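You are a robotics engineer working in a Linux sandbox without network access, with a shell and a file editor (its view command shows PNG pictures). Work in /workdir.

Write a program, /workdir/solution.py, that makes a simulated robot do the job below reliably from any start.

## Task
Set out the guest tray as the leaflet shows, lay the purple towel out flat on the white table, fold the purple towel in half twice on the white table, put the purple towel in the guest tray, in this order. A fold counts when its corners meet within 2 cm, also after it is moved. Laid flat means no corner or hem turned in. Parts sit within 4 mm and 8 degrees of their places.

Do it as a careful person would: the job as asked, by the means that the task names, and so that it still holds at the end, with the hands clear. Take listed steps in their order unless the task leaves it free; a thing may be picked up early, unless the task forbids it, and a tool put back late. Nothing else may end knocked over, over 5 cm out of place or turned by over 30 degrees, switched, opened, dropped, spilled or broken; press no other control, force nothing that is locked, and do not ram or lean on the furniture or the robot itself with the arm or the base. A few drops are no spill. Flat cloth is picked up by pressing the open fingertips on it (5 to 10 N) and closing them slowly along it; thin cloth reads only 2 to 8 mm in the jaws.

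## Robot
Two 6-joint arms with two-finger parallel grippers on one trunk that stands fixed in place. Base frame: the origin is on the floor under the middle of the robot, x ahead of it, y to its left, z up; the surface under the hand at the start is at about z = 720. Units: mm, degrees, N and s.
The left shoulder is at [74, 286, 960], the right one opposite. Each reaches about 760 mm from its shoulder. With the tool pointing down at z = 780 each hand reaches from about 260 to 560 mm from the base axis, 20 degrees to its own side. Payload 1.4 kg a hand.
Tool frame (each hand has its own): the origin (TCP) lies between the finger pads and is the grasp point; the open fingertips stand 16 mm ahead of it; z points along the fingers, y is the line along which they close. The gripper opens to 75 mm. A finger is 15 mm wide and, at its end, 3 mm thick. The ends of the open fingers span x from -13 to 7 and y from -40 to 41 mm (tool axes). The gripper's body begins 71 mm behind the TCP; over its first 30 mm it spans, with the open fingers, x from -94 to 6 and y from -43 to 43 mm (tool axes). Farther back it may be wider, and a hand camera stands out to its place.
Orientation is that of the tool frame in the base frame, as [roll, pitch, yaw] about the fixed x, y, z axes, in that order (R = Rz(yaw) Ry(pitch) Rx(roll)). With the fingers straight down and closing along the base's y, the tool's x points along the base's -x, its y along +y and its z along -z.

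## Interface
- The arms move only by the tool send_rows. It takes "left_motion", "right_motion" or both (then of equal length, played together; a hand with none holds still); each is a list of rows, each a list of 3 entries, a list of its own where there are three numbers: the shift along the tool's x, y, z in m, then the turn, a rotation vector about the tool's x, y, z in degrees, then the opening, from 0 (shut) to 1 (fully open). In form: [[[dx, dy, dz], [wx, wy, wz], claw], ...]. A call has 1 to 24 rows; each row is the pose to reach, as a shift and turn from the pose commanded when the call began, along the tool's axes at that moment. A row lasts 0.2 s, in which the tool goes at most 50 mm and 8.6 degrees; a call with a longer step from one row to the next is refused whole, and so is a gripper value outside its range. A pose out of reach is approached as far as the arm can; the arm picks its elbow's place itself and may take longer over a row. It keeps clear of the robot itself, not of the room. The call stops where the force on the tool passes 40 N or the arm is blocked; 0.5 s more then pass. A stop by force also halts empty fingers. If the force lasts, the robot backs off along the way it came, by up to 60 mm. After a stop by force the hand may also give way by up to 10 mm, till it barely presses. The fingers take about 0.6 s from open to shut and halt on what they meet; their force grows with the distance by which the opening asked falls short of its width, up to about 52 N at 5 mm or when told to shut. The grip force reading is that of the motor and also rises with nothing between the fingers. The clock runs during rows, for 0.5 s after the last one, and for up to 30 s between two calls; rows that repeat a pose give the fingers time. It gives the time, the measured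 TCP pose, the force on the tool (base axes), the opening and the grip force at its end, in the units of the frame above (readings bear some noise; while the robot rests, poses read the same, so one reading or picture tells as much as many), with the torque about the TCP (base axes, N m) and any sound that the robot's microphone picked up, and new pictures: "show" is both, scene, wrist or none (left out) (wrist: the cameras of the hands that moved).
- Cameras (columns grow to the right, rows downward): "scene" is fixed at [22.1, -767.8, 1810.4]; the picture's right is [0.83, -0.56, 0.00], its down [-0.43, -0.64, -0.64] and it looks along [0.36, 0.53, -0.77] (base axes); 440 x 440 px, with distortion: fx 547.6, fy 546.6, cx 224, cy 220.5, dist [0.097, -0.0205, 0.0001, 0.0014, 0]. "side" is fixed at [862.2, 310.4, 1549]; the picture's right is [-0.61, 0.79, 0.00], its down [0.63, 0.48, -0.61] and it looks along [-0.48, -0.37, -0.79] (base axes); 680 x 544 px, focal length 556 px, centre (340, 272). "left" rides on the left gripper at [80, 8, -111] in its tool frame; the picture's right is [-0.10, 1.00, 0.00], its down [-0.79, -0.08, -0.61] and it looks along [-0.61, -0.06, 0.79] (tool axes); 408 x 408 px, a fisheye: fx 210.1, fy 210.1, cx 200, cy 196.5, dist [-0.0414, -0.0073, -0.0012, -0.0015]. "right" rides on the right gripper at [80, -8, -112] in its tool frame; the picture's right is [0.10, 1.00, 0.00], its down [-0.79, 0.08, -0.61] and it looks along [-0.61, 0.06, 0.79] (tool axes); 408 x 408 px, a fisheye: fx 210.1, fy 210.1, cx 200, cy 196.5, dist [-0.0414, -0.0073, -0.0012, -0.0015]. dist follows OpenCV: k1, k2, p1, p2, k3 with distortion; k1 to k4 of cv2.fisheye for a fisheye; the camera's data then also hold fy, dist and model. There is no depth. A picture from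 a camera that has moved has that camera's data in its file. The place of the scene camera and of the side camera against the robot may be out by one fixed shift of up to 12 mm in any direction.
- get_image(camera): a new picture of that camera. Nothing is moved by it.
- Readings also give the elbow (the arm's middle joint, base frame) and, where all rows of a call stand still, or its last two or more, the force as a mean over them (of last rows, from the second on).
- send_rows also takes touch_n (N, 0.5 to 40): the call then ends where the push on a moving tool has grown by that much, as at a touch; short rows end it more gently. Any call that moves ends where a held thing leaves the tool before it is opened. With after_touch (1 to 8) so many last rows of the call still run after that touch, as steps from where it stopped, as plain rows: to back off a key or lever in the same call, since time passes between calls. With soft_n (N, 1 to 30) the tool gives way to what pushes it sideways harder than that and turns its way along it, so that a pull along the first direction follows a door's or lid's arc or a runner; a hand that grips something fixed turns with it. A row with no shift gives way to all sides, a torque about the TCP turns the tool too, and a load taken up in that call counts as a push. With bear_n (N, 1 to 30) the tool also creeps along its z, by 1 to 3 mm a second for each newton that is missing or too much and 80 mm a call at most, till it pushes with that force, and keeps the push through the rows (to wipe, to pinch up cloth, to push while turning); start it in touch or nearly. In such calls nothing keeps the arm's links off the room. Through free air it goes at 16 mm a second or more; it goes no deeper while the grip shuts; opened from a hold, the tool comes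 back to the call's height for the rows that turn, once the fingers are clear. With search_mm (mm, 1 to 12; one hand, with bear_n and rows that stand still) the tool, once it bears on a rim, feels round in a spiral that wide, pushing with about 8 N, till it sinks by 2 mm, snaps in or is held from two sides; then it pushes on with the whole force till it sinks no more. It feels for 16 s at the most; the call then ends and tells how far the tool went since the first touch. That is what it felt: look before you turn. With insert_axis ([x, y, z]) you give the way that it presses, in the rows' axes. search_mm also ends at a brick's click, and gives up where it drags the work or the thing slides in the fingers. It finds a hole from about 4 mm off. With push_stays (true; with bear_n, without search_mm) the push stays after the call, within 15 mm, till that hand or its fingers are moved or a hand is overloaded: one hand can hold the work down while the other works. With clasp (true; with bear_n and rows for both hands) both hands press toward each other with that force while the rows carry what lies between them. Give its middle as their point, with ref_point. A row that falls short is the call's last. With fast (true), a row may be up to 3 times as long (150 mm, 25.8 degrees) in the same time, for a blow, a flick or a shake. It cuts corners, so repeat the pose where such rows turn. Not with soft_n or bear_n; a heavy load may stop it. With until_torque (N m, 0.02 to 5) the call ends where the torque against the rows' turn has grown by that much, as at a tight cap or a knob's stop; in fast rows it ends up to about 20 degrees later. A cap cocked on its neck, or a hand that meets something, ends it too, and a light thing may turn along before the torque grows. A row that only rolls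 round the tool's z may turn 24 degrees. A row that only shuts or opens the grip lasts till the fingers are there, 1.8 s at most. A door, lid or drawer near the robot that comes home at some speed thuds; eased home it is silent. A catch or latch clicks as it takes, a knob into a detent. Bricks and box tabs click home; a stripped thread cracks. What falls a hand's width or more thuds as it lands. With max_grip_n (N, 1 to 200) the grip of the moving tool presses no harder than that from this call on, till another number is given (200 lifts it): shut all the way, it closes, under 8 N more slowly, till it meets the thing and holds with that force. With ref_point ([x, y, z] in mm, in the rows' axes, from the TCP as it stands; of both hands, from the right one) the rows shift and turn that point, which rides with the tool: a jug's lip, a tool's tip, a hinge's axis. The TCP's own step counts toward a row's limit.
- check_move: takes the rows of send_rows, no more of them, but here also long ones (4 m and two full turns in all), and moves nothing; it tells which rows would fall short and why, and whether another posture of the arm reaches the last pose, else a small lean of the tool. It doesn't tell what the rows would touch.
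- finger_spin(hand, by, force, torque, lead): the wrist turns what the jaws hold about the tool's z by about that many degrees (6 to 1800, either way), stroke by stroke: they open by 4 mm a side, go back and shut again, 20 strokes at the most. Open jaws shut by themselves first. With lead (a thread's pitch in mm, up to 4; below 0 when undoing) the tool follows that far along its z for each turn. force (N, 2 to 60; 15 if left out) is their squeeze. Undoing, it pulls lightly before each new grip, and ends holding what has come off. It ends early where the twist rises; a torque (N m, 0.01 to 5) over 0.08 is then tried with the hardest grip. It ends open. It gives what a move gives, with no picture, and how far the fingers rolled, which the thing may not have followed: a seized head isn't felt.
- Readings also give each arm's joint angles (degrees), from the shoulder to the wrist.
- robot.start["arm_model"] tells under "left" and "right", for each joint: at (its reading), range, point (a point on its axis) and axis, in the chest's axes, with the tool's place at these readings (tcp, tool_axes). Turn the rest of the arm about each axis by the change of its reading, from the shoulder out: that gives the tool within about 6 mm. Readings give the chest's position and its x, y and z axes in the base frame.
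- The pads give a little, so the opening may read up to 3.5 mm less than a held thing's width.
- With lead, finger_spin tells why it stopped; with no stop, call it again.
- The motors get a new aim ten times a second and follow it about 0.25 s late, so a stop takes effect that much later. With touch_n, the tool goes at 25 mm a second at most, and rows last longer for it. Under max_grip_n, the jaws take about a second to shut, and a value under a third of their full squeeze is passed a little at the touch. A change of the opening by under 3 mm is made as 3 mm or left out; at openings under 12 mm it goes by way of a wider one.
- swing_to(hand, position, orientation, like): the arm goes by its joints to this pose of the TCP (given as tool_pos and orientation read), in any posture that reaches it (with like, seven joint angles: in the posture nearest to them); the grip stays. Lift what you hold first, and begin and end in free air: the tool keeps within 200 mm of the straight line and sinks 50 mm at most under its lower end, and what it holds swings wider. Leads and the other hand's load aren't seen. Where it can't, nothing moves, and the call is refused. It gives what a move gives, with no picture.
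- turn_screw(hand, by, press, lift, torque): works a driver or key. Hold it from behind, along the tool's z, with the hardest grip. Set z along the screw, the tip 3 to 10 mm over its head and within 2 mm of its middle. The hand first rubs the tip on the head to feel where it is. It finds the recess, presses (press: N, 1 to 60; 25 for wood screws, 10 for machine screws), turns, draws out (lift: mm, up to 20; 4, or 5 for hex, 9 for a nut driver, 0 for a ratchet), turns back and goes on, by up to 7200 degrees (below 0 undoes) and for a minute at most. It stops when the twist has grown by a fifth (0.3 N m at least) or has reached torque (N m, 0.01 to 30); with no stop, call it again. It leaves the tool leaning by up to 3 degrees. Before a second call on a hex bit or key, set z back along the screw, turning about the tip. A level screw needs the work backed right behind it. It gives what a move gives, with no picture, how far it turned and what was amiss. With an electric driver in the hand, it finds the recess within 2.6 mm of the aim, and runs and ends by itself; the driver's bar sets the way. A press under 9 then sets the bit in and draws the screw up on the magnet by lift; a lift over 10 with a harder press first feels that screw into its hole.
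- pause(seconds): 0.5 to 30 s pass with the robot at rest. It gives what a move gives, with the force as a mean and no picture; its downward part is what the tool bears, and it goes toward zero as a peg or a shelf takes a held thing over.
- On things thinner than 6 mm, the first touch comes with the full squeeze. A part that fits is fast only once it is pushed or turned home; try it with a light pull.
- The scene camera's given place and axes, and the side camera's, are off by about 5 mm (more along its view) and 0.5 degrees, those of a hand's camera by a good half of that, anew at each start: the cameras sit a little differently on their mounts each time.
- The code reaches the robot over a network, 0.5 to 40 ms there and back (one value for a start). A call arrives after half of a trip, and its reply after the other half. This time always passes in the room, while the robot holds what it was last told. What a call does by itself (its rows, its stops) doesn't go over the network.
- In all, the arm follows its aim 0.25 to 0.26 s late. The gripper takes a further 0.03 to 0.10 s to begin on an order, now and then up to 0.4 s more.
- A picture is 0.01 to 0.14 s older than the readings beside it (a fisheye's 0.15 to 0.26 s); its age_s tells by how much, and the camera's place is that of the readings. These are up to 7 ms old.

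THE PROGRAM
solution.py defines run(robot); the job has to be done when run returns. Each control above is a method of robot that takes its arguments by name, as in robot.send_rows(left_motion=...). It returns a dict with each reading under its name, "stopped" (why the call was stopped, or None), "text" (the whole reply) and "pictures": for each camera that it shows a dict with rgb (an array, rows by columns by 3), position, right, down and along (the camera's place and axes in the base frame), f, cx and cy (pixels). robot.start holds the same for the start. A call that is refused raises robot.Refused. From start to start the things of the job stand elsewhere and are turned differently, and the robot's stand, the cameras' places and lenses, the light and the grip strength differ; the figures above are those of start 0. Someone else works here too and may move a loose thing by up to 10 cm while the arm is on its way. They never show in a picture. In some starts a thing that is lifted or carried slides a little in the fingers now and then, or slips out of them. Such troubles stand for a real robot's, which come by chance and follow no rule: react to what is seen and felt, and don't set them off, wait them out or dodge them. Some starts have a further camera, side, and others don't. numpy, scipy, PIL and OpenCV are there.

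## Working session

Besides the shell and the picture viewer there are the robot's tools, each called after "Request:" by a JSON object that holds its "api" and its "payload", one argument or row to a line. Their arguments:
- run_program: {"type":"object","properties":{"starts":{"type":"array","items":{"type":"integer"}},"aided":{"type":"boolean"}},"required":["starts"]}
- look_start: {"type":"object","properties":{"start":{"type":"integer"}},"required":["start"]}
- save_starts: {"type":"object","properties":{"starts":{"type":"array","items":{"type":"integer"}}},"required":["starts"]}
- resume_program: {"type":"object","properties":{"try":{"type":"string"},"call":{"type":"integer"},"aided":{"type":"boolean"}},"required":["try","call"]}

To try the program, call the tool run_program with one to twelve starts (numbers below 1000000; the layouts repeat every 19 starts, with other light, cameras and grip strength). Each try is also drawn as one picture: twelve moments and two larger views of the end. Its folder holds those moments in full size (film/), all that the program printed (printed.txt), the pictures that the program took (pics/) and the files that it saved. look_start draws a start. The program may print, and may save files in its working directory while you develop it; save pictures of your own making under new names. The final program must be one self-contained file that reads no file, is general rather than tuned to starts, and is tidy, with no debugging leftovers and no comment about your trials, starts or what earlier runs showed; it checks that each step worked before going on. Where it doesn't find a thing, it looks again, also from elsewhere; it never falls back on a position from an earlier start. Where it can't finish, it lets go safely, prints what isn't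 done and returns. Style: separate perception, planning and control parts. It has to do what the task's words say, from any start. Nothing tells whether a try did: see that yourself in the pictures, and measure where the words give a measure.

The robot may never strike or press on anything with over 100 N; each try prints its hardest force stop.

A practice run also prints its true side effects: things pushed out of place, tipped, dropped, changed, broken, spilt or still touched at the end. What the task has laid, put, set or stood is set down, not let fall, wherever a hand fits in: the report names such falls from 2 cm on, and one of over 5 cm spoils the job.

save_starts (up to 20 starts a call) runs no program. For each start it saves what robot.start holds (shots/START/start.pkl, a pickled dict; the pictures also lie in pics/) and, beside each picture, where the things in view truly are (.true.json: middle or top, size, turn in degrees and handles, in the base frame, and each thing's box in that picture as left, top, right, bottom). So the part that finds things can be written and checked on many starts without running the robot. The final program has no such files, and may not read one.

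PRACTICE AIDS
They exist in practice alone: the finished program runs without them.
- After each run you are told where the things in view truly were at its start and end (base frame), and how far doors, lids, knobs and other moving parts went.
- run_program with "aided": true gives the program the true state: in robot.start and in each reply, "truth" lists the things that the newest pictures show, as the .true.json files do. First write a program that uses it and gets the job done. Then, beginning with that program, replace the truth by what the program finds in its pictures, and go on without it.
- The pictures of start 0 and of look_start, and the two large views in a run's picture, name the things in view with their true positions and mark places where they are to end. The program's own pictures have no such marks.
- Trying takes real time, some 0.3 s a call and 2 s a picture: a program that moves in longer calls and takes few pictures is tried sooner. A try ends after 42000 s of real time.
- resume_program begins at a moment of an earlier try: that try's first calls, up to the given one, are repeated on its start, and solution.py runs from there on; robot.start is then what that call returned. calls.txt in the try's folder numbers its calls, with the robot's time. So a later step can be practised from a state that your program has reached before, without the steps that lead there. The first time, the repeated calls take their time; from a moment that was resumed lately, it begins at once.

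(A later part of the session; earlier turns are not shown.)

```bash
cd /workdir; ls runs | tail -15; wc -l src/*.py
```

```text
052_start222
052_start223
052_start226
053_start228
053_start230
053_start231
053_start232
053_start233
053_start234
053_start236
053_start237
053_start238
053_start239
053_start243
053_start245
    96 src/a_geometry.py
    39 src/b_shapes.py
    90 src/b_shapes_parts.py
   182 src/c_camera.py
   100 src/d_tray.py
   241 src/e_parts.py
   167 src/f_towel.py
   126 src/g_kinematics.py
    55 src/h_plan.py
   188 src/i0_part_plan.py
   326 src/i_towel_plan.py
   226 src/j_control.py
   100 src/k_scene.py
   348 src/l_parts.py
   329 src/m_towel.py
    28 src/z_run.py
  2641 total
```

```bash
cd /workdir; cat src/l_parts.py
```

```text
# =============================================================================
# The job: setting out the tray
# =============================================================================

GRIP_FORCE, FULL_GRIP = 20.0, 200.0
FEATHER_PRESS = 0.5
SLIDE_MARGIN = 25.0
MOST_TROUBLES = 14
MOST_MOVES = 26
# Hand poses from which to look: x and y from the board's middle, z and yaw.
OVER_BOARD = ((10, -180, 955, 0), (0, -170, 945, -80), (20, -40, 945, 0), (90, -150, 940, -20), (0, -290, 955, -30),
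              (10, 120, 945, 30), (-40, -60, 930, -70))
OVER_SEATS = ((20, -20, 935, 0), (20, -50, 925, -70), (70, -10, 925, 20)) + OVER_BOARD
# Shifts from the seen middle of a seat with which a part is tried in it.
SEAT_TRIES = [vec(0, 0, 0)] * 2 + [at_height(direction(137.5 * k) * (0.9 + 0.25 * k), 0) for k in range(11)]


class TrayWork:
    """The right hand sets the parts on their seats in the leaflet's order.

    `placed` are the parts that were seen to sit there, `load` is the one in the fingers, and `held` its pose there.
    `failed` are the hand's poses in grasps that did not work, `doubted` the parts that had to be set again,
    `handled` the last part that the hand went for, and `sights` what it has seen since it last let go of one.
    """

    def __init__(self, body, scene):
        self.scene, self.arm = scene, body.right
        self.parts, self.placed, self.failed, self.doubted = leaflet_parts(), [], [], []
        self.load = self.held = self.handled = None
        self.sights = []

    @property
    def loose(self):
        return [part for part in self.parts if part not in self.placed]

    def set_out(self):
        moves = 0
        for _ in range(MOST_TROUBLES):
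            try:
                self.survey(OVER_BOARD if self.loose else OVER_SEATS)
                if not self.loose:
                    break
                while self.loose and moves < MOST_MOVES:
                    moves += 1
                    self.move_part(self.loose[0])
            except Trouble as trouble:
                print(f"Trying again: {trouble}.")
                trace("TROUBLE", trouble)  #dev
                self.let_go()
        self.arm.jaws(0, max_grip_n=FULL_GRIP)
        if self.loose:
            raise Trouble("these aren't in their places: " + ", ".join(part.name for part in self.loose))

    # Looking

    def sight(self):
        sight = PartSight(self.scene.look(self.arm), self.scene, self.parts)
        for part in self.placed:
            part.pose = self.seat_of(part)
        self.sights = self.sights[-2:] + [sight]
        return sight

    def seat_of(self, part):
        return self.scene.tray @ Pose(part.seat)

    def on_seat(self, part, pose, aside, rise):
        """Whether a part at this pose is no more than so far beside its seat and above it."""
        off, middle = self.seat_of(part).inverse() @ pose, UP * part.shape.height / 2
        shift = off.outward(middle) - middle
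        trace("  seat", part.name, shift * 10, round(tilt_of(off), 1), round(wrap(off.yaw, 180)))  #dev
        return norm(shift[:2]) < aside and shift[2] < rise and (part.shape.round or abs(wrap(off.yaw, 180)) < 1.5 * aside)

    def survey(self, viewpoints):
        """Finds the parts anew, from as many viewpoints as that takes. A lid in its place shows that its jar is, too."""
        covered = [part.base for part in self.placed if part.shape is LID]
        missing = sorted((part for part in self.parts if part not in covered), key=lambda part: part.hue is None)
        self.sights = []
        for count, (x, y, z, yaw) in enumerate(viewpoints):
            self.travel(in_reach(self.arm.model, self.scene.board.outward((x, y, z)), yaw), opening=0)
            self.sight()
            for part in list(missing) if count else ():
                pose = locate(part, self.sights, 30.0 if part in self.placed else 12.0, part is self.handled and part in self.loose)
                if pose is not None:
                    missing.remove(part)
                    part.pose = pose
                    if part in self.placed and not self.on_seat(part, pose, 9.0, 9.0):
                        self.placed.remove(part)
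            if not missing:
                return
        self.placed = [part for part in self.placed if part not in missing]
        raise Trouble("these aren't found: " + ", ".join(part.name for part in missing))

    def watch(self, wanted):
        """Keeps up with the loose parts; tells how far the wanted one is from where it was thought to be."""
        sight, before = self.sight(), wanted.pose
        for part in self.loose:
            level = sight.on_level(part.pose)
            seen = fit_part([sight] if level else self.sights, part, part.pose, sight.freedom(part.pose), (8, 5, 3, 2, 2))
            if level and not seen.sure and seen.in_sight > 60:
                trace("  lost", part.name, seen.agreeing, seen.in_sight)  #dev
                seen = next((found for found in sight.standing(part) if found.sure and sight.vacant(part, found.pose)), seen)
            if seen.sure:
                part.pose = seen.pose
            elif part is wanted and level:
                raise Trouble(f"the {part.name} isn't where it was")
        trace("  watch", wanted.name, (wanted.pose.p - before.p) * 10, part=wanted)  #dev
        return norm(before.step_to(wanted.pose) * vec(1, 1, 1, 0.5, 0.5, 0.5))

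    def see_load(self):
        """Sees how the fingers have their load; gives how far the arm's model has it from where the picture does."""
        seen = self.sight()
        found = seen.in_fingers(self.load, self.held)
        if found.sure:
            self.held = seen.view.hand.inverse() @ found.pose
        self.load.pose = seen.view.hand @ self.held
        bias = (self.arm.pose @ self.held).p - self.load.pose.p
        trace("  load", found.agreeing, found.in_sight, self.held.p * 10, "bias", bias * 10, part=self.load)  #dev
        return bias

    # Moving

    def heed(self, ended, goal):
        """Makes sure that a move has got to its goal, or as good as there."""
        if ended and "left the tool" in ended and self.load:
            name, self.load = self.load.name, None
            raise Trouble(f"the {name} has slipped out of the fingers")
        if ended and not ("out of reach" in ended and norm(self.arm.pose.p - goal.p) < 10):
            raise Trouble(f"a move of the right hand ended early ({ended})")

    def go(self, *waypoints, **options):
        self.heed(self.arm.move(*waypoints, **options), waypoints[-1])

    def ease_to(self, goal, **options):
        self.heed(self.arm.ease_to(goal, **options), goal)

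    def way_to(self, goal, opening=0.0):
        """Poses that lead there over all that is in the way."""
        points = hand_points(max(self.arm.width, opening))
        if self.load:
            points = np.vstack([points, self.held.outward(part_points(self.load.shape))])
        around = Surroundings(self.scene, [part for part in self.parts if part is not self.load])
        return around.way_over(self.arm.model, points, self.arm.pose, goal, SLIDE_MARGIN)

    def travel(self, goal, opening=None):
        self.go(*self.way_to(goal, opening or 0.0), opening=opening, stride=30, dwell=2)

    def reaches(self, hand):
        return self.arm.can_reach(*self.way_to(hand.shifted(UP * 60)), hand.shifted(vec(-5, 0, -3)))

    # Handling a part

    def around(self, part):
        return Surroundings(self.scene, others_of(part, self.parts), part.pose.outward(part_points(part.shape)))

    def plan(self, part, aside=False):
        """The grasp that takes the part to its seat, or else to a free spot where it can be taken better."""
        around, doubtful = self.around(part), []
        spots = around.free_spots(part) + around.lying_spots(part, self.arm.model.base)
        for target in spots if aside else [self.seat_of(part)] + spots:
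            for grasp in plan_grasps(part, target, self.arm.model, around, crosswise=target in spots)[:20]:
                hand = part.pose @ grasp.grip
                untried = all(norm(hand.step_to(other)) > 12 for other in self.failed)
                if untried and self.reaches(hand) and (tilt_of(part.pose) < 12 or self.reaches(grasp.target @ grasp.grip)):
                    trace("plan", part.name, "hand", round(swing_of(self.arm.model, hand)), round(lean_of(hand)), grasp.opening, "to", target.p, round(tilt_of(target)), len(doubtful))  #dev
                    return grasp
                doubtful.append(grasp)
        trace("plan doubtful", part.name, len(doubtful))  #dev
        return doubtful[len(self.failed) % min(len(doubtful), 3)] if doubtful else None

    def make_room(self, part):
        """Sets aside the nearest thing that keeps the fingers from this part."""
        points = part.pose.outward(part_points(part.shape))
        bases = [other.base for other in self.placed]
        gaps = {other: other.shape.distance(other.pose.inward(points)).min() - other.shape.height / 4
                for other in others_of(part, self.parts) if other not in bases}
        for other in sorted(gaps, key=gaps.get):
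            if gaps[other] < 40 and self.plan(other, aside=True):
                self.placed = [placed for placed in self.placed if placed is not other]
                return self.move_part(other, aside=True)
        raise Trouble(f"the fingers have no room at the {part.name}")

    def move_part(self, part, aside=False):
        self.handled = part
        if part.shape is DISH and not aside and self.on_seat(part, part.pose, 9.0, 9.0):
            self.ease_in(part)
            return self.check_seat(part)
        grasp = self.approach(part, aside)
        if grasp is None:
            return self.make_room(part)
        self.take(part, grasp)
        self.failed.pop()
        self.go(self.arm.pose.shifted(UP * 25), stride=10)
        if norm(grasp.target.p - self.seat_of(part).p) > 5:
            self.set_aside(grasp.target)
        else:
            self.insert(part, grasp.target)
            self.check_seat(part)

    def approach(self, part, aside):
        """Brings the open fingers just over the part, wherever it is by then; None if they have no room there."""
        for _ in range(4):
            grasp = self.plan(part, aside)
            if grasp is None:
                return None
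            self.failed.append(part.pose @ grasp.grip)
            top = part.pose.outward(part_points(part.shape))[:, 2].max()
            self.travel(at_level(part.pose @ grasp.grip, max(top + 45, 835)), opening=grasp.opening)
            if self.watch(part) < 8:
                self.go(at_level(part.pose @ grasp.grip, top + FINGERTIP + 8), stride=20, dwell=2)
                if self.watch(part) < 6:
                    return grasp
            self.failed.pop()
        raise Trouble(f"the {part.name} doesn't stay in one place")

    def take(self, part, grasp):
        arm, goal = self.arm, part.pose @ grasp.grip
        arm.settle(at_level(goal, arm.pose.p[2]), tries=2)
        if arm.move(goal, touch_n=7.0) and arm.pose.p[2] > goal.p[2] + 4:
            raise Trouble(f"the fingers met something at the {part.name}")
        arm.settle(goal, tries=2)
        arm.jaws(0, max_grip_n=GRIP_FORCE)
        if not -3.5 < arm.width - grasp.width < 2.5:
            raise Trouble(f"the {part.name} isn't in the fingers")
        self.load, self.held = part, Pose(-goal.inward(arm.pose.p) * vec(1, 0, 1)) @ grasp.grip.inverse()
        trace("shut", arm.width, goal.inward(arm.pose.p) * 10, part=part)  #dev

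    def over(self, target, height):
        """The hand's pose that has the load so high over the target, turned about its axis as it is now."""
        spin = (target.inverse() @ self.load.pose).yaw
        spin = spin if self.load.shape.round else 180.0 * round(spin / 180)
        return (target @ on_floor((0, 0), spin) @ self.held.inverse()).shifted(UP * height)

    def bring(self, target, height):
        """Takes the load to so high over the target, turned about its axis as suits the hand best."""
        poses = [pose for _, pose in spins(self.load, target, self.held, self.arm.model, self.around(self.load))]
        choices = [pose @ self.held.inverse() for pose in poses or [target]]
        self.travel(next((hand for hand in choices if self.reaches(hand)), choices[0]).shifted(UP * height))
        self.see_load()

    def sink(self, target, height, **options):
        """Lowers the load toward this height over the target, with no more than a light push; gives the height reached."""
        goal = self.over(target, height)
        ended = self.arm.move(goal, dwell=2, press=FEATHER_PRESS, touch_n=14.0, **options)
        if ended and "as much as was asked" not in ended:
            self.heed(ended, goal)
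        reached = (self.arm.pose @ self.held).p - target.p
        trace("down", reached[2], reached[:2] * 10, self.arm.force)  #dev
        return reached[2]

    def set_aside(self, spot):
        self.bring(spot, SLIDE_MARGIN)
        self.sink(spot, -6.0, stride=5)
        self.release()

    def insert(self, part, target):
        """Lowers the part into its seat. Where it stays on the rim, it is lifted and tried again."""
        rim = part.depth
        self.bring(target, rim + SLIDE_MARGIN)
        self.ease_to(self.over(self.seat_of(part), max(rim + 5, 15)), tries=1)
        for shift in SEAT_TRIES:
            seat = self.seat_of(part).shifted(shift + self.see_load())
            self.ease_to(self.over(seat, rim + 3))
            if part.shape in (DISH, SOAP):
                return self.set_dish(seat) if part.shape is DISH else self.set_soap(seat)
            if self.sink(seat, rim - 8, stride=4) < max(rim - 4, rim / 2):
                self.sink(seat, -3.0, stride=5)
                return self.release()
            self.go(self.over(seat, max(rim + 6, 15)), dwell=2, press=0)
        raise Trouble(f"the {part.name} doesn't go into its place")

    def set_soap(self, seat):
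        """Nothing guides the soap in its dish, so the hand takes out its own drift. The fingertips stay over the rim."""
        height = max(3.0, self.load.depth + 2.5 - self.held.inward(TIP_EDGE)[:, 2].min())
        self.sink(seat, height, stride=4)
        drift = ((self.arm.pose @ self.held).p - seat.p) * vec(1, 1, 0)
        self.sink(seat.shifted(-0.85 * drift), height + 0.5, rows=2)
        self.release()

    def set_dish(self, seat):
        """The dish gives way in the fingers, so the hand can't feel a rim under it. It is let go and then eased in."""
        arm, dish = self.arm, self.load
        self.sink(seat, 1.0, stride=4)
        self.go(at_level(arm.stand, arm.pose.p[2] + 0.7), rows=2, dwell=1, press=0)
        self.release()
        self.ease_in(dish)

    def ease_in(self, dish):
        """Two fingertips inside the dish push it to all four sides: where it is still on its frame, it drops in."""
        seat = self.seat_of(dish)
        over, inside, *strokes = easing_strokes(self.arm.model, seat)
        self.travel(over, opening=EASING_OPENING)
        self.scene.look(self.arm)
        self.go(inside, stride=8, dwell=1)
        self.arm.settle(inside, tries=1)
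        for stroke in strokes:
            self.go(stroke, stride=4, dwell=1)
        self.go(inside.shifted(UP * 50), stride=12, dwell=2)
        dish.pose = seat

    def release(self):
        """Opens the fingers and rises. Where a rim keeps them from opening, they first take the load a little higher."""
        arm, part = self.arm, self.load
        opening = min(arm.width + 14.5, FULL_OPENING)
        arm.jaws(opening)
        if arm.width < opening - 4:
            arm.jaws(0)
            self.go(arm.stand.shifted(UP * 6), rows=2, dwell=2, press=0)
            arm.jaws(opening)
        part.pose, self.load, self.sights = arm.pose @ self.held, None, []
        trace("open", arm.width, part=part)  #dev
        self.go(arm.stand.shifted(UP * 48), stride=12, dwell=2, press=0)

    def check_seat(self, part):
        """A shallow seat, or a doubt, takes a second look from another side."""
        sights, leeway = [self.sight()], max(self.doubted.count(part) - 1, 0)

        def sits():
            level = part.shape is not DISH or tilt_of(seen.pose) < 3.0 + leeway
            return self.on_seat(part, seen.pose, 4.0 + leeway, part.depth / 2 - 1.0 + leeway) and level

        seen = fit_part(sights, part, part.pose, RESTING, (8, 5, 3, 2, 2))
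        if part.depth < 8 or not (seen.sure and sits()):
            yaw = 5.0 if abs(swing_of(self.arm.model, self.arm.pose)) > 40 else -80.0
            self.travel(in_reach(self.arm.model, (max(part.pose.p[0], 300), part.pose.p[1], 880), yaw))
            seen = fit_part(sights + [self.sight()], part, part.pose, RESTING, (8, 5, 3, 2, 2))
        trace("check", seen.agreeing, seen.in_sight, part=part)  #dev
        if seen.agreeing < 0.15 * seen.in_sight:
            raise Trouble(f"the {part.name} isn't seen in its place")
        if seen.sure and not sits():
            part.pose = seen.pose
            self.doubted.append(part)
            raise Trouble(f"the {part.name} doesn't sit in its place")
        self.placed.append(part)

    def let_go(self):
        """Sets down what is still in the fingers, on the board if it can, and takes the hand up."""
        arm = self.arm
        if self.load and arm.width > self.load.shape.grip_width / 2:
            try:
                self.set_aside(self.over(self.around(self.load).free_spots(self.load)[0], 0.0) @ self.held)
            except Trouble:
                if self.load:
                    arm.move(at_level(arm.pose, TABLE), touch_n=5.0)
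        self.load = None
        arm.jaws(min(arm.width + 12, FULL_OPENING))
        arm.move(at_level(arm.pose, max(arm.pose.p[2], 860)), stride=15, press=0)
```

```bash
cd /workdir; grep -n "soap\|TROUBLE\|STOP\|Trying" runs/053_start239/out.txt | cut -c1-260 | head -70; ls runs/053_start239 | head; ls runs/053_start239/pics | wc -l
```

```text
10:#22 t=37 w=107   locate soap as_before 12 None
11:#22 t=37 w=109   locate soap standing 58 [254,-445,728]
14:#22 t=37 w=110   locate soap dish as_before 12 None
15:#22 t=37 w=124   locate soap dish standing 66 [339,-373,728]
86:#123 t=211 w=745   seat soap dish [334,-966,-60] 0.0 2
87:#124 t=211 w=749 plan soap dish hand -88 0 26.0 to [306,-276,734] 0 0
89:#127 t=221 w=770   watch soap dish [-3,-16,0] | err [-1,-1,0] seat [34,-97,-6] tilt 0
90:#129 t=223 w=778   watch soap dish [6,19,0] | err [0,0,0] seat [34,-97,-6] tilt 0
100:#161 t=270 w=954 plan soap hand -91 0 75.0 to [306,-276,739] 0 0
101:#163 t=276 w=967   watch soap [8,-14,0] | err [0,-1,0] seat [-50,-167,-11] tilt 0
102:#165 t=278 w=972   watch soap [-1,7,0] | err [0,0,0] seat [-50,-167,-11] tilt 0
113:#181 t=298 w=1040   seat soap [-5,23,63] 7.3 0
115:#183 t=303 w=1053   seat soap [-5,23,68] 8.1 0
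116:#183 t=303 w=1053 TROUBLE the soap doesn't sit in its place
126:#189 t=314 w=1084   locate soap as_before 52 [303,-273,747]
127:#189 t=314 w=1085   locate soap standing 62 [303,-273,747]
128:#189 t=314 w=1088   locate soap toppled 75 [303,-273,747]
130:#189 t=314 w=1088   locate soap dish as_before 12 None
131:#189 t=314 w=1090   locate soap dish standing 30 None
132:#189 t=314 w=1093   locate soap dish toppled 30 None
134:#191 t=328 w=1124   locate soap dish as_before 18 [318,-277,734]
135:#191 t=328 w=1124   seat soap dish [125,-9,0] 0.0 1
136:#191 t=328 w=1124   seat soap dish [125,-9,0] 0.0 1
137:#192 t=328 w=1126 plan soap dish hand -89 0 16.0 to [306,-276,734] 0 0
138:#194 t=334 w=1137   watch soap dish [-3,-13,0] | err [1,-1,-3] seat [12,1,0] tilt 4
139:#196 t=336 w=1143   watch soap dish [3,-4,0] | err [2,-2,-3] seat [12,1,0] tilt 4
151:#217 t=363 w=1257 TROUBLE a move of the right hand ended early (stopped in row 6 (right hand): the force on the tool passed its limit at 43 N (the readings are from after the stop); the commanded pose is now the measured one)
161:#223 t=375 w=1287   locate soap as_before 12 None
162:#223 t=375 w=1288   locate soap standing 12 None
163:#223 t=375 w=1290   locate soap toppled 53 [285,-269,750]
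165:#223 t=375 w=1291   locate soap dish as_before 39 [300,-274,742]
166:#223 t=375 w=1293   locate soap dish standing 48 [300,-274,742]
167:#223 t=375 w=1296   locate soap dish toppled 58 [300,-274,742]
169:#223 t=375 w=1296   seat soap dish [-61,19,80] 1.6 0
172:#229 t=394 w=1366 TROUBLE a move of the right hand ended early (stopped in row 4 (right hand): the force on the tool passed its limit at 45 N (the readings are from after the stop); the commanded pose is now the measured one)
182:#235 t=407 w=1409   locate soap as_before 38 [281,-267,752]
184:#235 t=407 w=1410   locate soap dish as_before 35 [296,-273,743]
185:#235 t=407 w=1413   locate soap dish standing 43 [296,-273,743]
186:#235 t=407 w=1416   locate soap dish toppled 53 [296,-273,743]
188:#235 t=407 w=1417   seat soap dish [-101,24,94] 2.0 -3
189:#236 t=407 w=1438 plan soap dish hand -93 2 26.0 to [306,-276,734] 0 0
190:#238 t=419 w=1448   watch soap dish [-4,19,-26] | err [1,0,2] seat [-11,4,5] tilt 0
191:#240 t=421 w=1456   watch soap dish [2,-31,-36] | err [1,-1,-2] seat [-11,4,5] tilt 0
192:#241 t=421 w=1460 plan soap dish hand -94 7 16.0 to [306,-276,734] 0 0
193:#243 t=425 w=1471   watch soap dish [-1,20,16] | err [1,1,0] seat [-11,4,5] tilt 0
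194:#245 t=427 w=1481   watch soap dish [0,10,11] | err [1,2,1] seat [-11,4,5] tilt 0
196:#248 t=431 w=1503 TROUBLE the fingers met something at the soap dish
206:#254 t=442 w=1543   locate soap as_before 36 [288,-267,748]
208:#254 t=442 w=1543   locate soap dish as_before 26 [296,-273,743]
209:#254 t=442 w=1546   locate soap dish standing 33 [296,-273,743]
210:#254 t=442 w=1548   locate soap dish toppled 41 [296,-273,743]
212:#254 t=442 w=1548   seat soap dish [-101,25,86] 1.1 -3
213:#255 t=442 w=1569 plan soap dish hand -93 1 26.0 to [306,-276,734] 0 0
214:#257 t=452 w=1581   watch soap dish [-2,17,-25] | err [0,0,1] seat [-10,4,5] tilt 0
215:#259 t=454 w=1588   watch soap dish [3,-23,-43] | err [0,0,-3] seat [-10,4,5] tilt 0
216:#260 t=454 w=1590 plan soap dish hand -93 5 16.0 to [306,-276,734] 0 1
217:#262 t=457 w=1600   watch soap dish [2,3,26] | err [1,0,-1] seat [-10,4,5] tilt 0
218:#264 t=459 w=1608   watch soap dish [-3,23,18] | err [0,2,1] seat [-10,4,4] tilt 1
230:#292 t=496 w=1807 TROUBLE a move of the right hand ended early (stopped in row 6 (right hand): the force on the tool passed its limit at 41 N (the readings are from after the stop); the commanded pose is now the measured one)
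239:#298 t=508 w=1846   locate soap as_before 12 None
240:#298 t=508 w=1847   locate soap standing 12 None
241:#298 t=508 w=1849   locate soap toppled 62 [274,-310,754]
243:#298 t=508 w=1849   locate soap dish as_before 55 [305,-277,737]
244:#298 t=508 w=1852   locate soap dish standing 66 [305,-277,737]
245:#298 t=508 w=1855   locate soap dish toppled 79 [305,-277,737]
247:#298 t=508 w=1855   seat soap dish [-11,-18,34] 0.7 0
249:#312 t=542 w=2001 TROUBLE the soap dish isn't seen in its place
260:#318 t=552 w=2037   locate soap as_before 12 None
261:#318 t=552 w=2038   locate soap standing 12 None
262:#318 t=552 w=2040   locate soap toppled 61 [278,-361,751]
calls.txt
film
film.png
log.pkl
out.txt
pics
printed.txt
solution.py
views.pkl
440
```

```bash
cd /workdir; cat t125.py; python t125.py 053
```

```text
import sys,re,glob,numpy as np,pickle
from dbg import *
for run in sys.argv[1:]:
  for fn in sorted(glob.glob(f'runs/{run}_start*/out.txt')):
    o=open(fn).read();m=list(re.finditer(r'seat soap \[',o))[0];L=o[:m.start()].split('\n')
    i=max(k for k,l in enumerate(L) if ' load ' in l);hand=([l for l in L if 'plan soap hand' in l] or ['hand ?'])[-1].split('hand')[1][:8]
    D=[re.search(r'down (\S+) (\S+) (\S+)',l).groups() for l in L[i:] if ' down ' in l]
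    op=[l for l in L[i:] if ' open ' in l][0]
    lg=logs(fn.split('/')[1]);T={}
    for _,_,r in lg:
        for t in r.get('truth',[]):T[t['name']]=t
    c=lambda n:np.array(T[n]['centre'][:2],float)
    print(run,fn[-11:-8],hand,*[f'{a}{b}F{eval(c_)[2]}' for a,b,c_ in D],op.split('|')[1][:32],o[m.end():m.end()+14],'s-dish',c('guest soap')-c('china soap dish'),'s-tray',(c('guest soap')-c('bamboo guest tray')-(-63.8,-114.2)).round(1))
053 228  -91 0 7 1.8[-21,2]F0 1.7[-15,0]F-1  err [0,-1,2] seat [0,1,0] tilt  3,-6,-24] 2.5  s-dish [0. 1.] s-tray [-0.2  1.2]
053 230  -92 0 7 2.2[-19,-7]F-1 3.3[1,-6]F0  err [-1,1,3] seat [2,0,0] tilt  12,-6,-18] 2.1 s-dish [2. 0.] s-tray [1.8 0.2]
053 231  -91 24  1.4[-12,2]F0 1.1[-26,-1]F-1  err [0,-3,2] seat [-1,3,0] tilt -11,23,-4] 2.1 s-dish [-1.  2.] s-tray [-1.2  3.2]
053 232  -92 32  2.6[-4,0]F1 2.2[-14,0]F0  err [0,0,3] seat [-2,-2,0] tilt -28,-5,-17] 1. s-dish [-2.  0.] s-tray [-2.2 -0.8]
053 233  -91 8 6 1.8[-1,4]F1 1.8[-1,2]F-1  err [0,-4,2] seat [0,4,0] tilt  3,14,-27] 2.2  s-dish [-1.  3.] s-tray [-0.2  4.2]
053 234  -92 0 7 2.5[-11,0]F0 2.0[-13,-1]F1  err [0,1,2] seat [0,-1,0] tilt  -1,-17,-23] 1. s-dish [ 0. -1.] s-tray [-0.2  0.2]
053 236  -94 24  6.1[-8,1]F1 5.5[-19,5]F0  err [1,-1,7] seat [-2,1,0] tilt -21,12,5] 6.9  s-dish [-2.  2.] s-tray [-2.2  1.2]
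053 237  -79 0 6 -0.1[-41,-4]F-1 0.4[-26,-2]F0  err [0,-1,1] seat [1,0,0] tilt  10,-8,-27] 1.4 s-dish [2. 0.] s-tray [0.8 1.2]
053 238  -92 0 7 2.1[-28,7]F0 2.3[-22,7]F0  err [0,1,2] seat [1,0,0] tilt 0 11,-14,-27] 0. s-dish [1. 0.] s-tray [0.8 0.2]
053 239  -91 0 7 10.9[-16,5]F2 10.0[-28,11]F13  err [2,-2,-5] seat [0,3,4] tilt -5,23,63] 7.3  s-dish [-1. -2.] s-tray [16.8 -8.8]
053 243  -92 0 7 1.7[-29,-5]F0 2.1[-35,-8]F-1  err [0,0,3] seat [-1,1,0] tilt  -6,-9,-20] 3.0 s-dish [-1.  0.] s-tray [-1.2  1.2]
053 245  -11 0 7 4.3[-22,5]F0 4.5[-17,4]F0  err [-1,0,5] seat [1,0,0] tilt  6,-3,-11] 1.7  s-dish [ 0. -1.] s-tray [0.8 0.2]
```

```bash
cd /workdir; sed -n 86,160p runs/053_start239/out.txt | cut -c1-240; sed -n 160,200p runs/053_start239/calls.txt | cut -c1-220
```

```text
#123 t=211 w=745   seat soap dish [334,-966,-60] 0.0 2
#124 t=211 w=749 plan soap dish hand -88 0 26.0 to [306,-276,734] 0 0
#127 t=221 w=769   lost jar 18 78
#127 t=221 w=770   watch soap dish [-3,-16,0] | err [-1,-1,0] seat [34,-97,-6] tilt 0
#129 t=223 w=778   watch soap dish [6,19,0] | err [0,0,0] seat [34,-97,-6] tilt 0
#134 t=230 w=798 shut 3.6 [-8,-2,3] | err [1,0,0] seat [33,-97,-6] tilt 0
#138 t=235 w=820   load 107 135 [1,-373,204] bias [-4,12,2] | err [1,0,1] seat [1,-1,32] tilt 1
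#139 t=237 w=829   ease [-34,-15,-7,0,3,3]
#140 t=237 w=831   load 94 129 [-5,-374,207] bias [-2,4,2] | err [0,0,1] seat [-3,-3,13] tilt 0
#141 t=239 w=837   ease [3,-13,1,0,-2,0]
#142 t=241 w=844   ease [0,3,16,-1,-4,0]
#143 t=242 w=852 down 5.1 [-25,14] [-2,-2,8]
#145 t=244 w=860 open 18.5 | err [2,0,2] seat [2,1,5] tilt 0
#160 t=270 w=951 check 93 218 | err [-11,1,-3] seat [12,1,0] tilt 4
#161 t=270 w=954 plan soap hand -91 0 75.0 to [306,-276,739] 0 0
#163 t=276 w=967   watch soap [8,-14,0] | err [0,-1,0] seat [-50,-167,-11] tilt 0
#165 t=278 w=972   watch soap [-1,7,0] | err [0,0,0] seat [-50,-167,-11] tilt 0
#168 t=281 w=983 shut 61.4 [4,-6,1] | err [2,0,0] seat [-52,-167,-11] tilt 0
#172 t=287 w=1000   load 92 92 [-5,-1,306] bias [-6,-8,-4] | err [1,1,-1] seat [1,4,37] tilt 0
#173 t=289 w=1006   ease [-25,-10,16,-1,1,3]
#174 t=289 w=1008   load 62 81 [2,-3,287] bias [-4,-9,-1] | err [1,3,1] seat [-2,0,18] tilt 0
#175 t=291 w=1013   ease [13,-3,6,-3,-3,-3]
#176 t=292 w=1017   ease [-4,-2,9,0,4,1]
   #177 t=293.8 stopped in row 5 (right hand): the force on the tool changed by as much as was asked; the  
#177 t=294 w=1024 down 10.9 [-16,5] [1,0,2]
#178 t=295 w=1031 down 10.0 [-28,11] [0,-1,13]
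#179 t=296 w=1034 open 74.6 | err [2,-2,-5] seat [0,3,4] tilt 8
#181 t=298 w=1040   seat soap [-5,23,63] 7.3 0
#183 t=303 w=1053 check 151 181 | err [2,-2,-5] seat [0,3,4] tilt 8
#183 t=303 w=1053   seat soap [-5,23,68] 8.1 0
#183 t=303 w=1053 TROUBLE the soap doesn't sit in its place
#189 t=314 w=1083   locate shampoo bottle as_before 39 [466,-223,734]
#189 t=314 w=1083   seat shampoo bottle [4,3,0] 0.0 -1
#189 t=314 w=1083   locate conditioner bottle as_before 58 [402,-222,734]
#189 t=314 w=1083   seat conditioner bottle [-1,7,0] 0.0 0
#189 t=314 w=1083   locate body wash bottle as_before 25 [337,-221,734]
#189 t=314 w=1083   seat body wash bottle [-5,19,0] 0.0 1
#189 t=314 w=1083   locate lotion bottle as_before 23 [272,-221,734]
#189 t=314 w=1083   locate lotion bottle standing 30 [272,-221,734]
#189 t=314 w=1083   seat lotion bottle [-15,19,0] 0.0 1
#189 t=314 w=1084   locate soap as_before 52 [303,-273,747]
#189 t=314 w=1085   locate soap standing 62 [303,-273,747]
#189 t=314 w=1088   locate soap toppled 75 [303,-273,747]
#189 t=314 w=1088   locate lid as_before 48 [242,-368,728]
#189 t=314 w=1088   locate soap dish as_before 12 None
#189 t=314 w=1090   locate soap dish standing 30 None
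#189 t=314 w=1093   locate soap dish toppled 30 None
#189 t=314 w=1094   locate jar as_before 37 [352,-451,728]
#191 t=328 w=1124   locate soap dish as_before 18 [318,-277,734]
#191 t=328 w=1124   seat soap dish [125,-9,0] 0.0 1
#191 t=328 w=1124   seat soap dish [125,-9,0] 0.0 1
#192 t=328 w=1126 plan soap dish hand -89 0 16.0 to [306,-276,734] 0 0
#194 t=334 w=1137   watch soap dish [-3,-13,0] | err [1,-1,-3] seat [12,1,0] tilt 4
#196 t=336 w=1143   watch soap dish [3,-4,0] | err [2,-2,-3] seat [12,1,0] tilt 4
#200 t=341 w=1163 shut 3.3 [9,0,-36] | err [1,-2,-5] seat [13,1,5] tilt 0
#204 t=345 w=1185   load 33 121 [-9,-375,256] bias [-6,-1,6] | err [2,-1,-4] seat [0,3,34] tilt 1
#205 t=347 w=1195   ease [-11,-10,5,-3,-1,0]
#206 t=347 w=1197   load 10 34 [-9,-375,256] bias [0,-6,5] | err [1,-1,-5] seat [-1,2,19] tilt 1
#207 t=349 w=1206   ease [8,-1,2,2,-1,-1]
#208 t=350 w=1214   ease [6,3,-5,0,-4,2]
#209 t=352 w=1220   ease [0,-10,-7,-1,2,-1]
#210 t=354 w=1227   ease [-18,-7,9,0,0,2]
#211 t=355 w=1234 down 1.0 [-32,6] [-1,-2,2]
#213 t=357 w=1241 open 18.5 | err [3,-1,-3] seat [-2,4,5] tilt 0
   #217 t=362.7 stopped in row 6 (right hand): the force on the tool passed its limit at 43 N (the reading 
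#217 t=363 w=1257 TROUBLE a move of the right hand ended early (stopped in row 6 (right hand): the force on the tool passed its limit at 43 N (the readings are from after the stop); the commanded pose is now the measured one)
#223 t=375 w=1286   locate shampoo bottle as_before 41 [466,-222,734]
#223 t=375 w=1286   seat shampoo bottle [4,8,0] 0.0 0
#223 t=375 w=1287   locate conditioner bottle as_before 57 [402,-222,734]
#223 t=375 w=1287   seat conditioner bottle [-1,9,0] 0.0 -1
#223 t=375 w=1287   locate body wash bottle as_before 33 [337,-221,734]
#223 t=375 w=1287   seat body wash bottle [-5,18,0] 0.0 1
#223 t=375 w=1287   locate lotion bottle as_before 16 [272,-221,734]
#223 t=375 w=1287   locate lotion bottle standing 30 [272,-221,734]
#223 t=375 w=1287   seat lotion bottle [-17,20,0] 0.0 1
160 269.8 s get_image
161 270.9 s check_move
162 275.5 s send_rows
163 275.5 s get_image
164 277.5 s send_rows
165 277.5 s get_image
166 278.7 s send_rows
167 279.9 s send_rows
168 281.3 s send_rows
169 282.4 s send_rows
170 283.0 s check_move
171 286.7 s send_rows
172 286.7 s get_image
173 288.7 s send_rows
174 288.7 s get_image
175 290.6 s send_rows
176 292.1 s send_rows
177 293.8 s send_rows
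178 295.2 s send_rows
179 296.4 s send_rows
180 298.1 s send_rows
181 298.1 s get_image
182 303.2 s send_rows
183 303.2 s get_image
184 304.1 s send_rows
185 304.8 s send_rows
186 309.4 s send_rows
187 309.4 s get_image
188 314.0 s send_rows
189 314.0 s get_image
190 328.1 s send_rows
191 328.1 s get_image
192 328.8 s check_move
193 333.5 s send_rows
194 333.5 s get_image
195 335.6 s send_rows
196 335.6 s get_image
197 337.3 s send_rows
198 338.3 s send_rows
199 339.2 s send_rows
200 340.9 s send_rows
```

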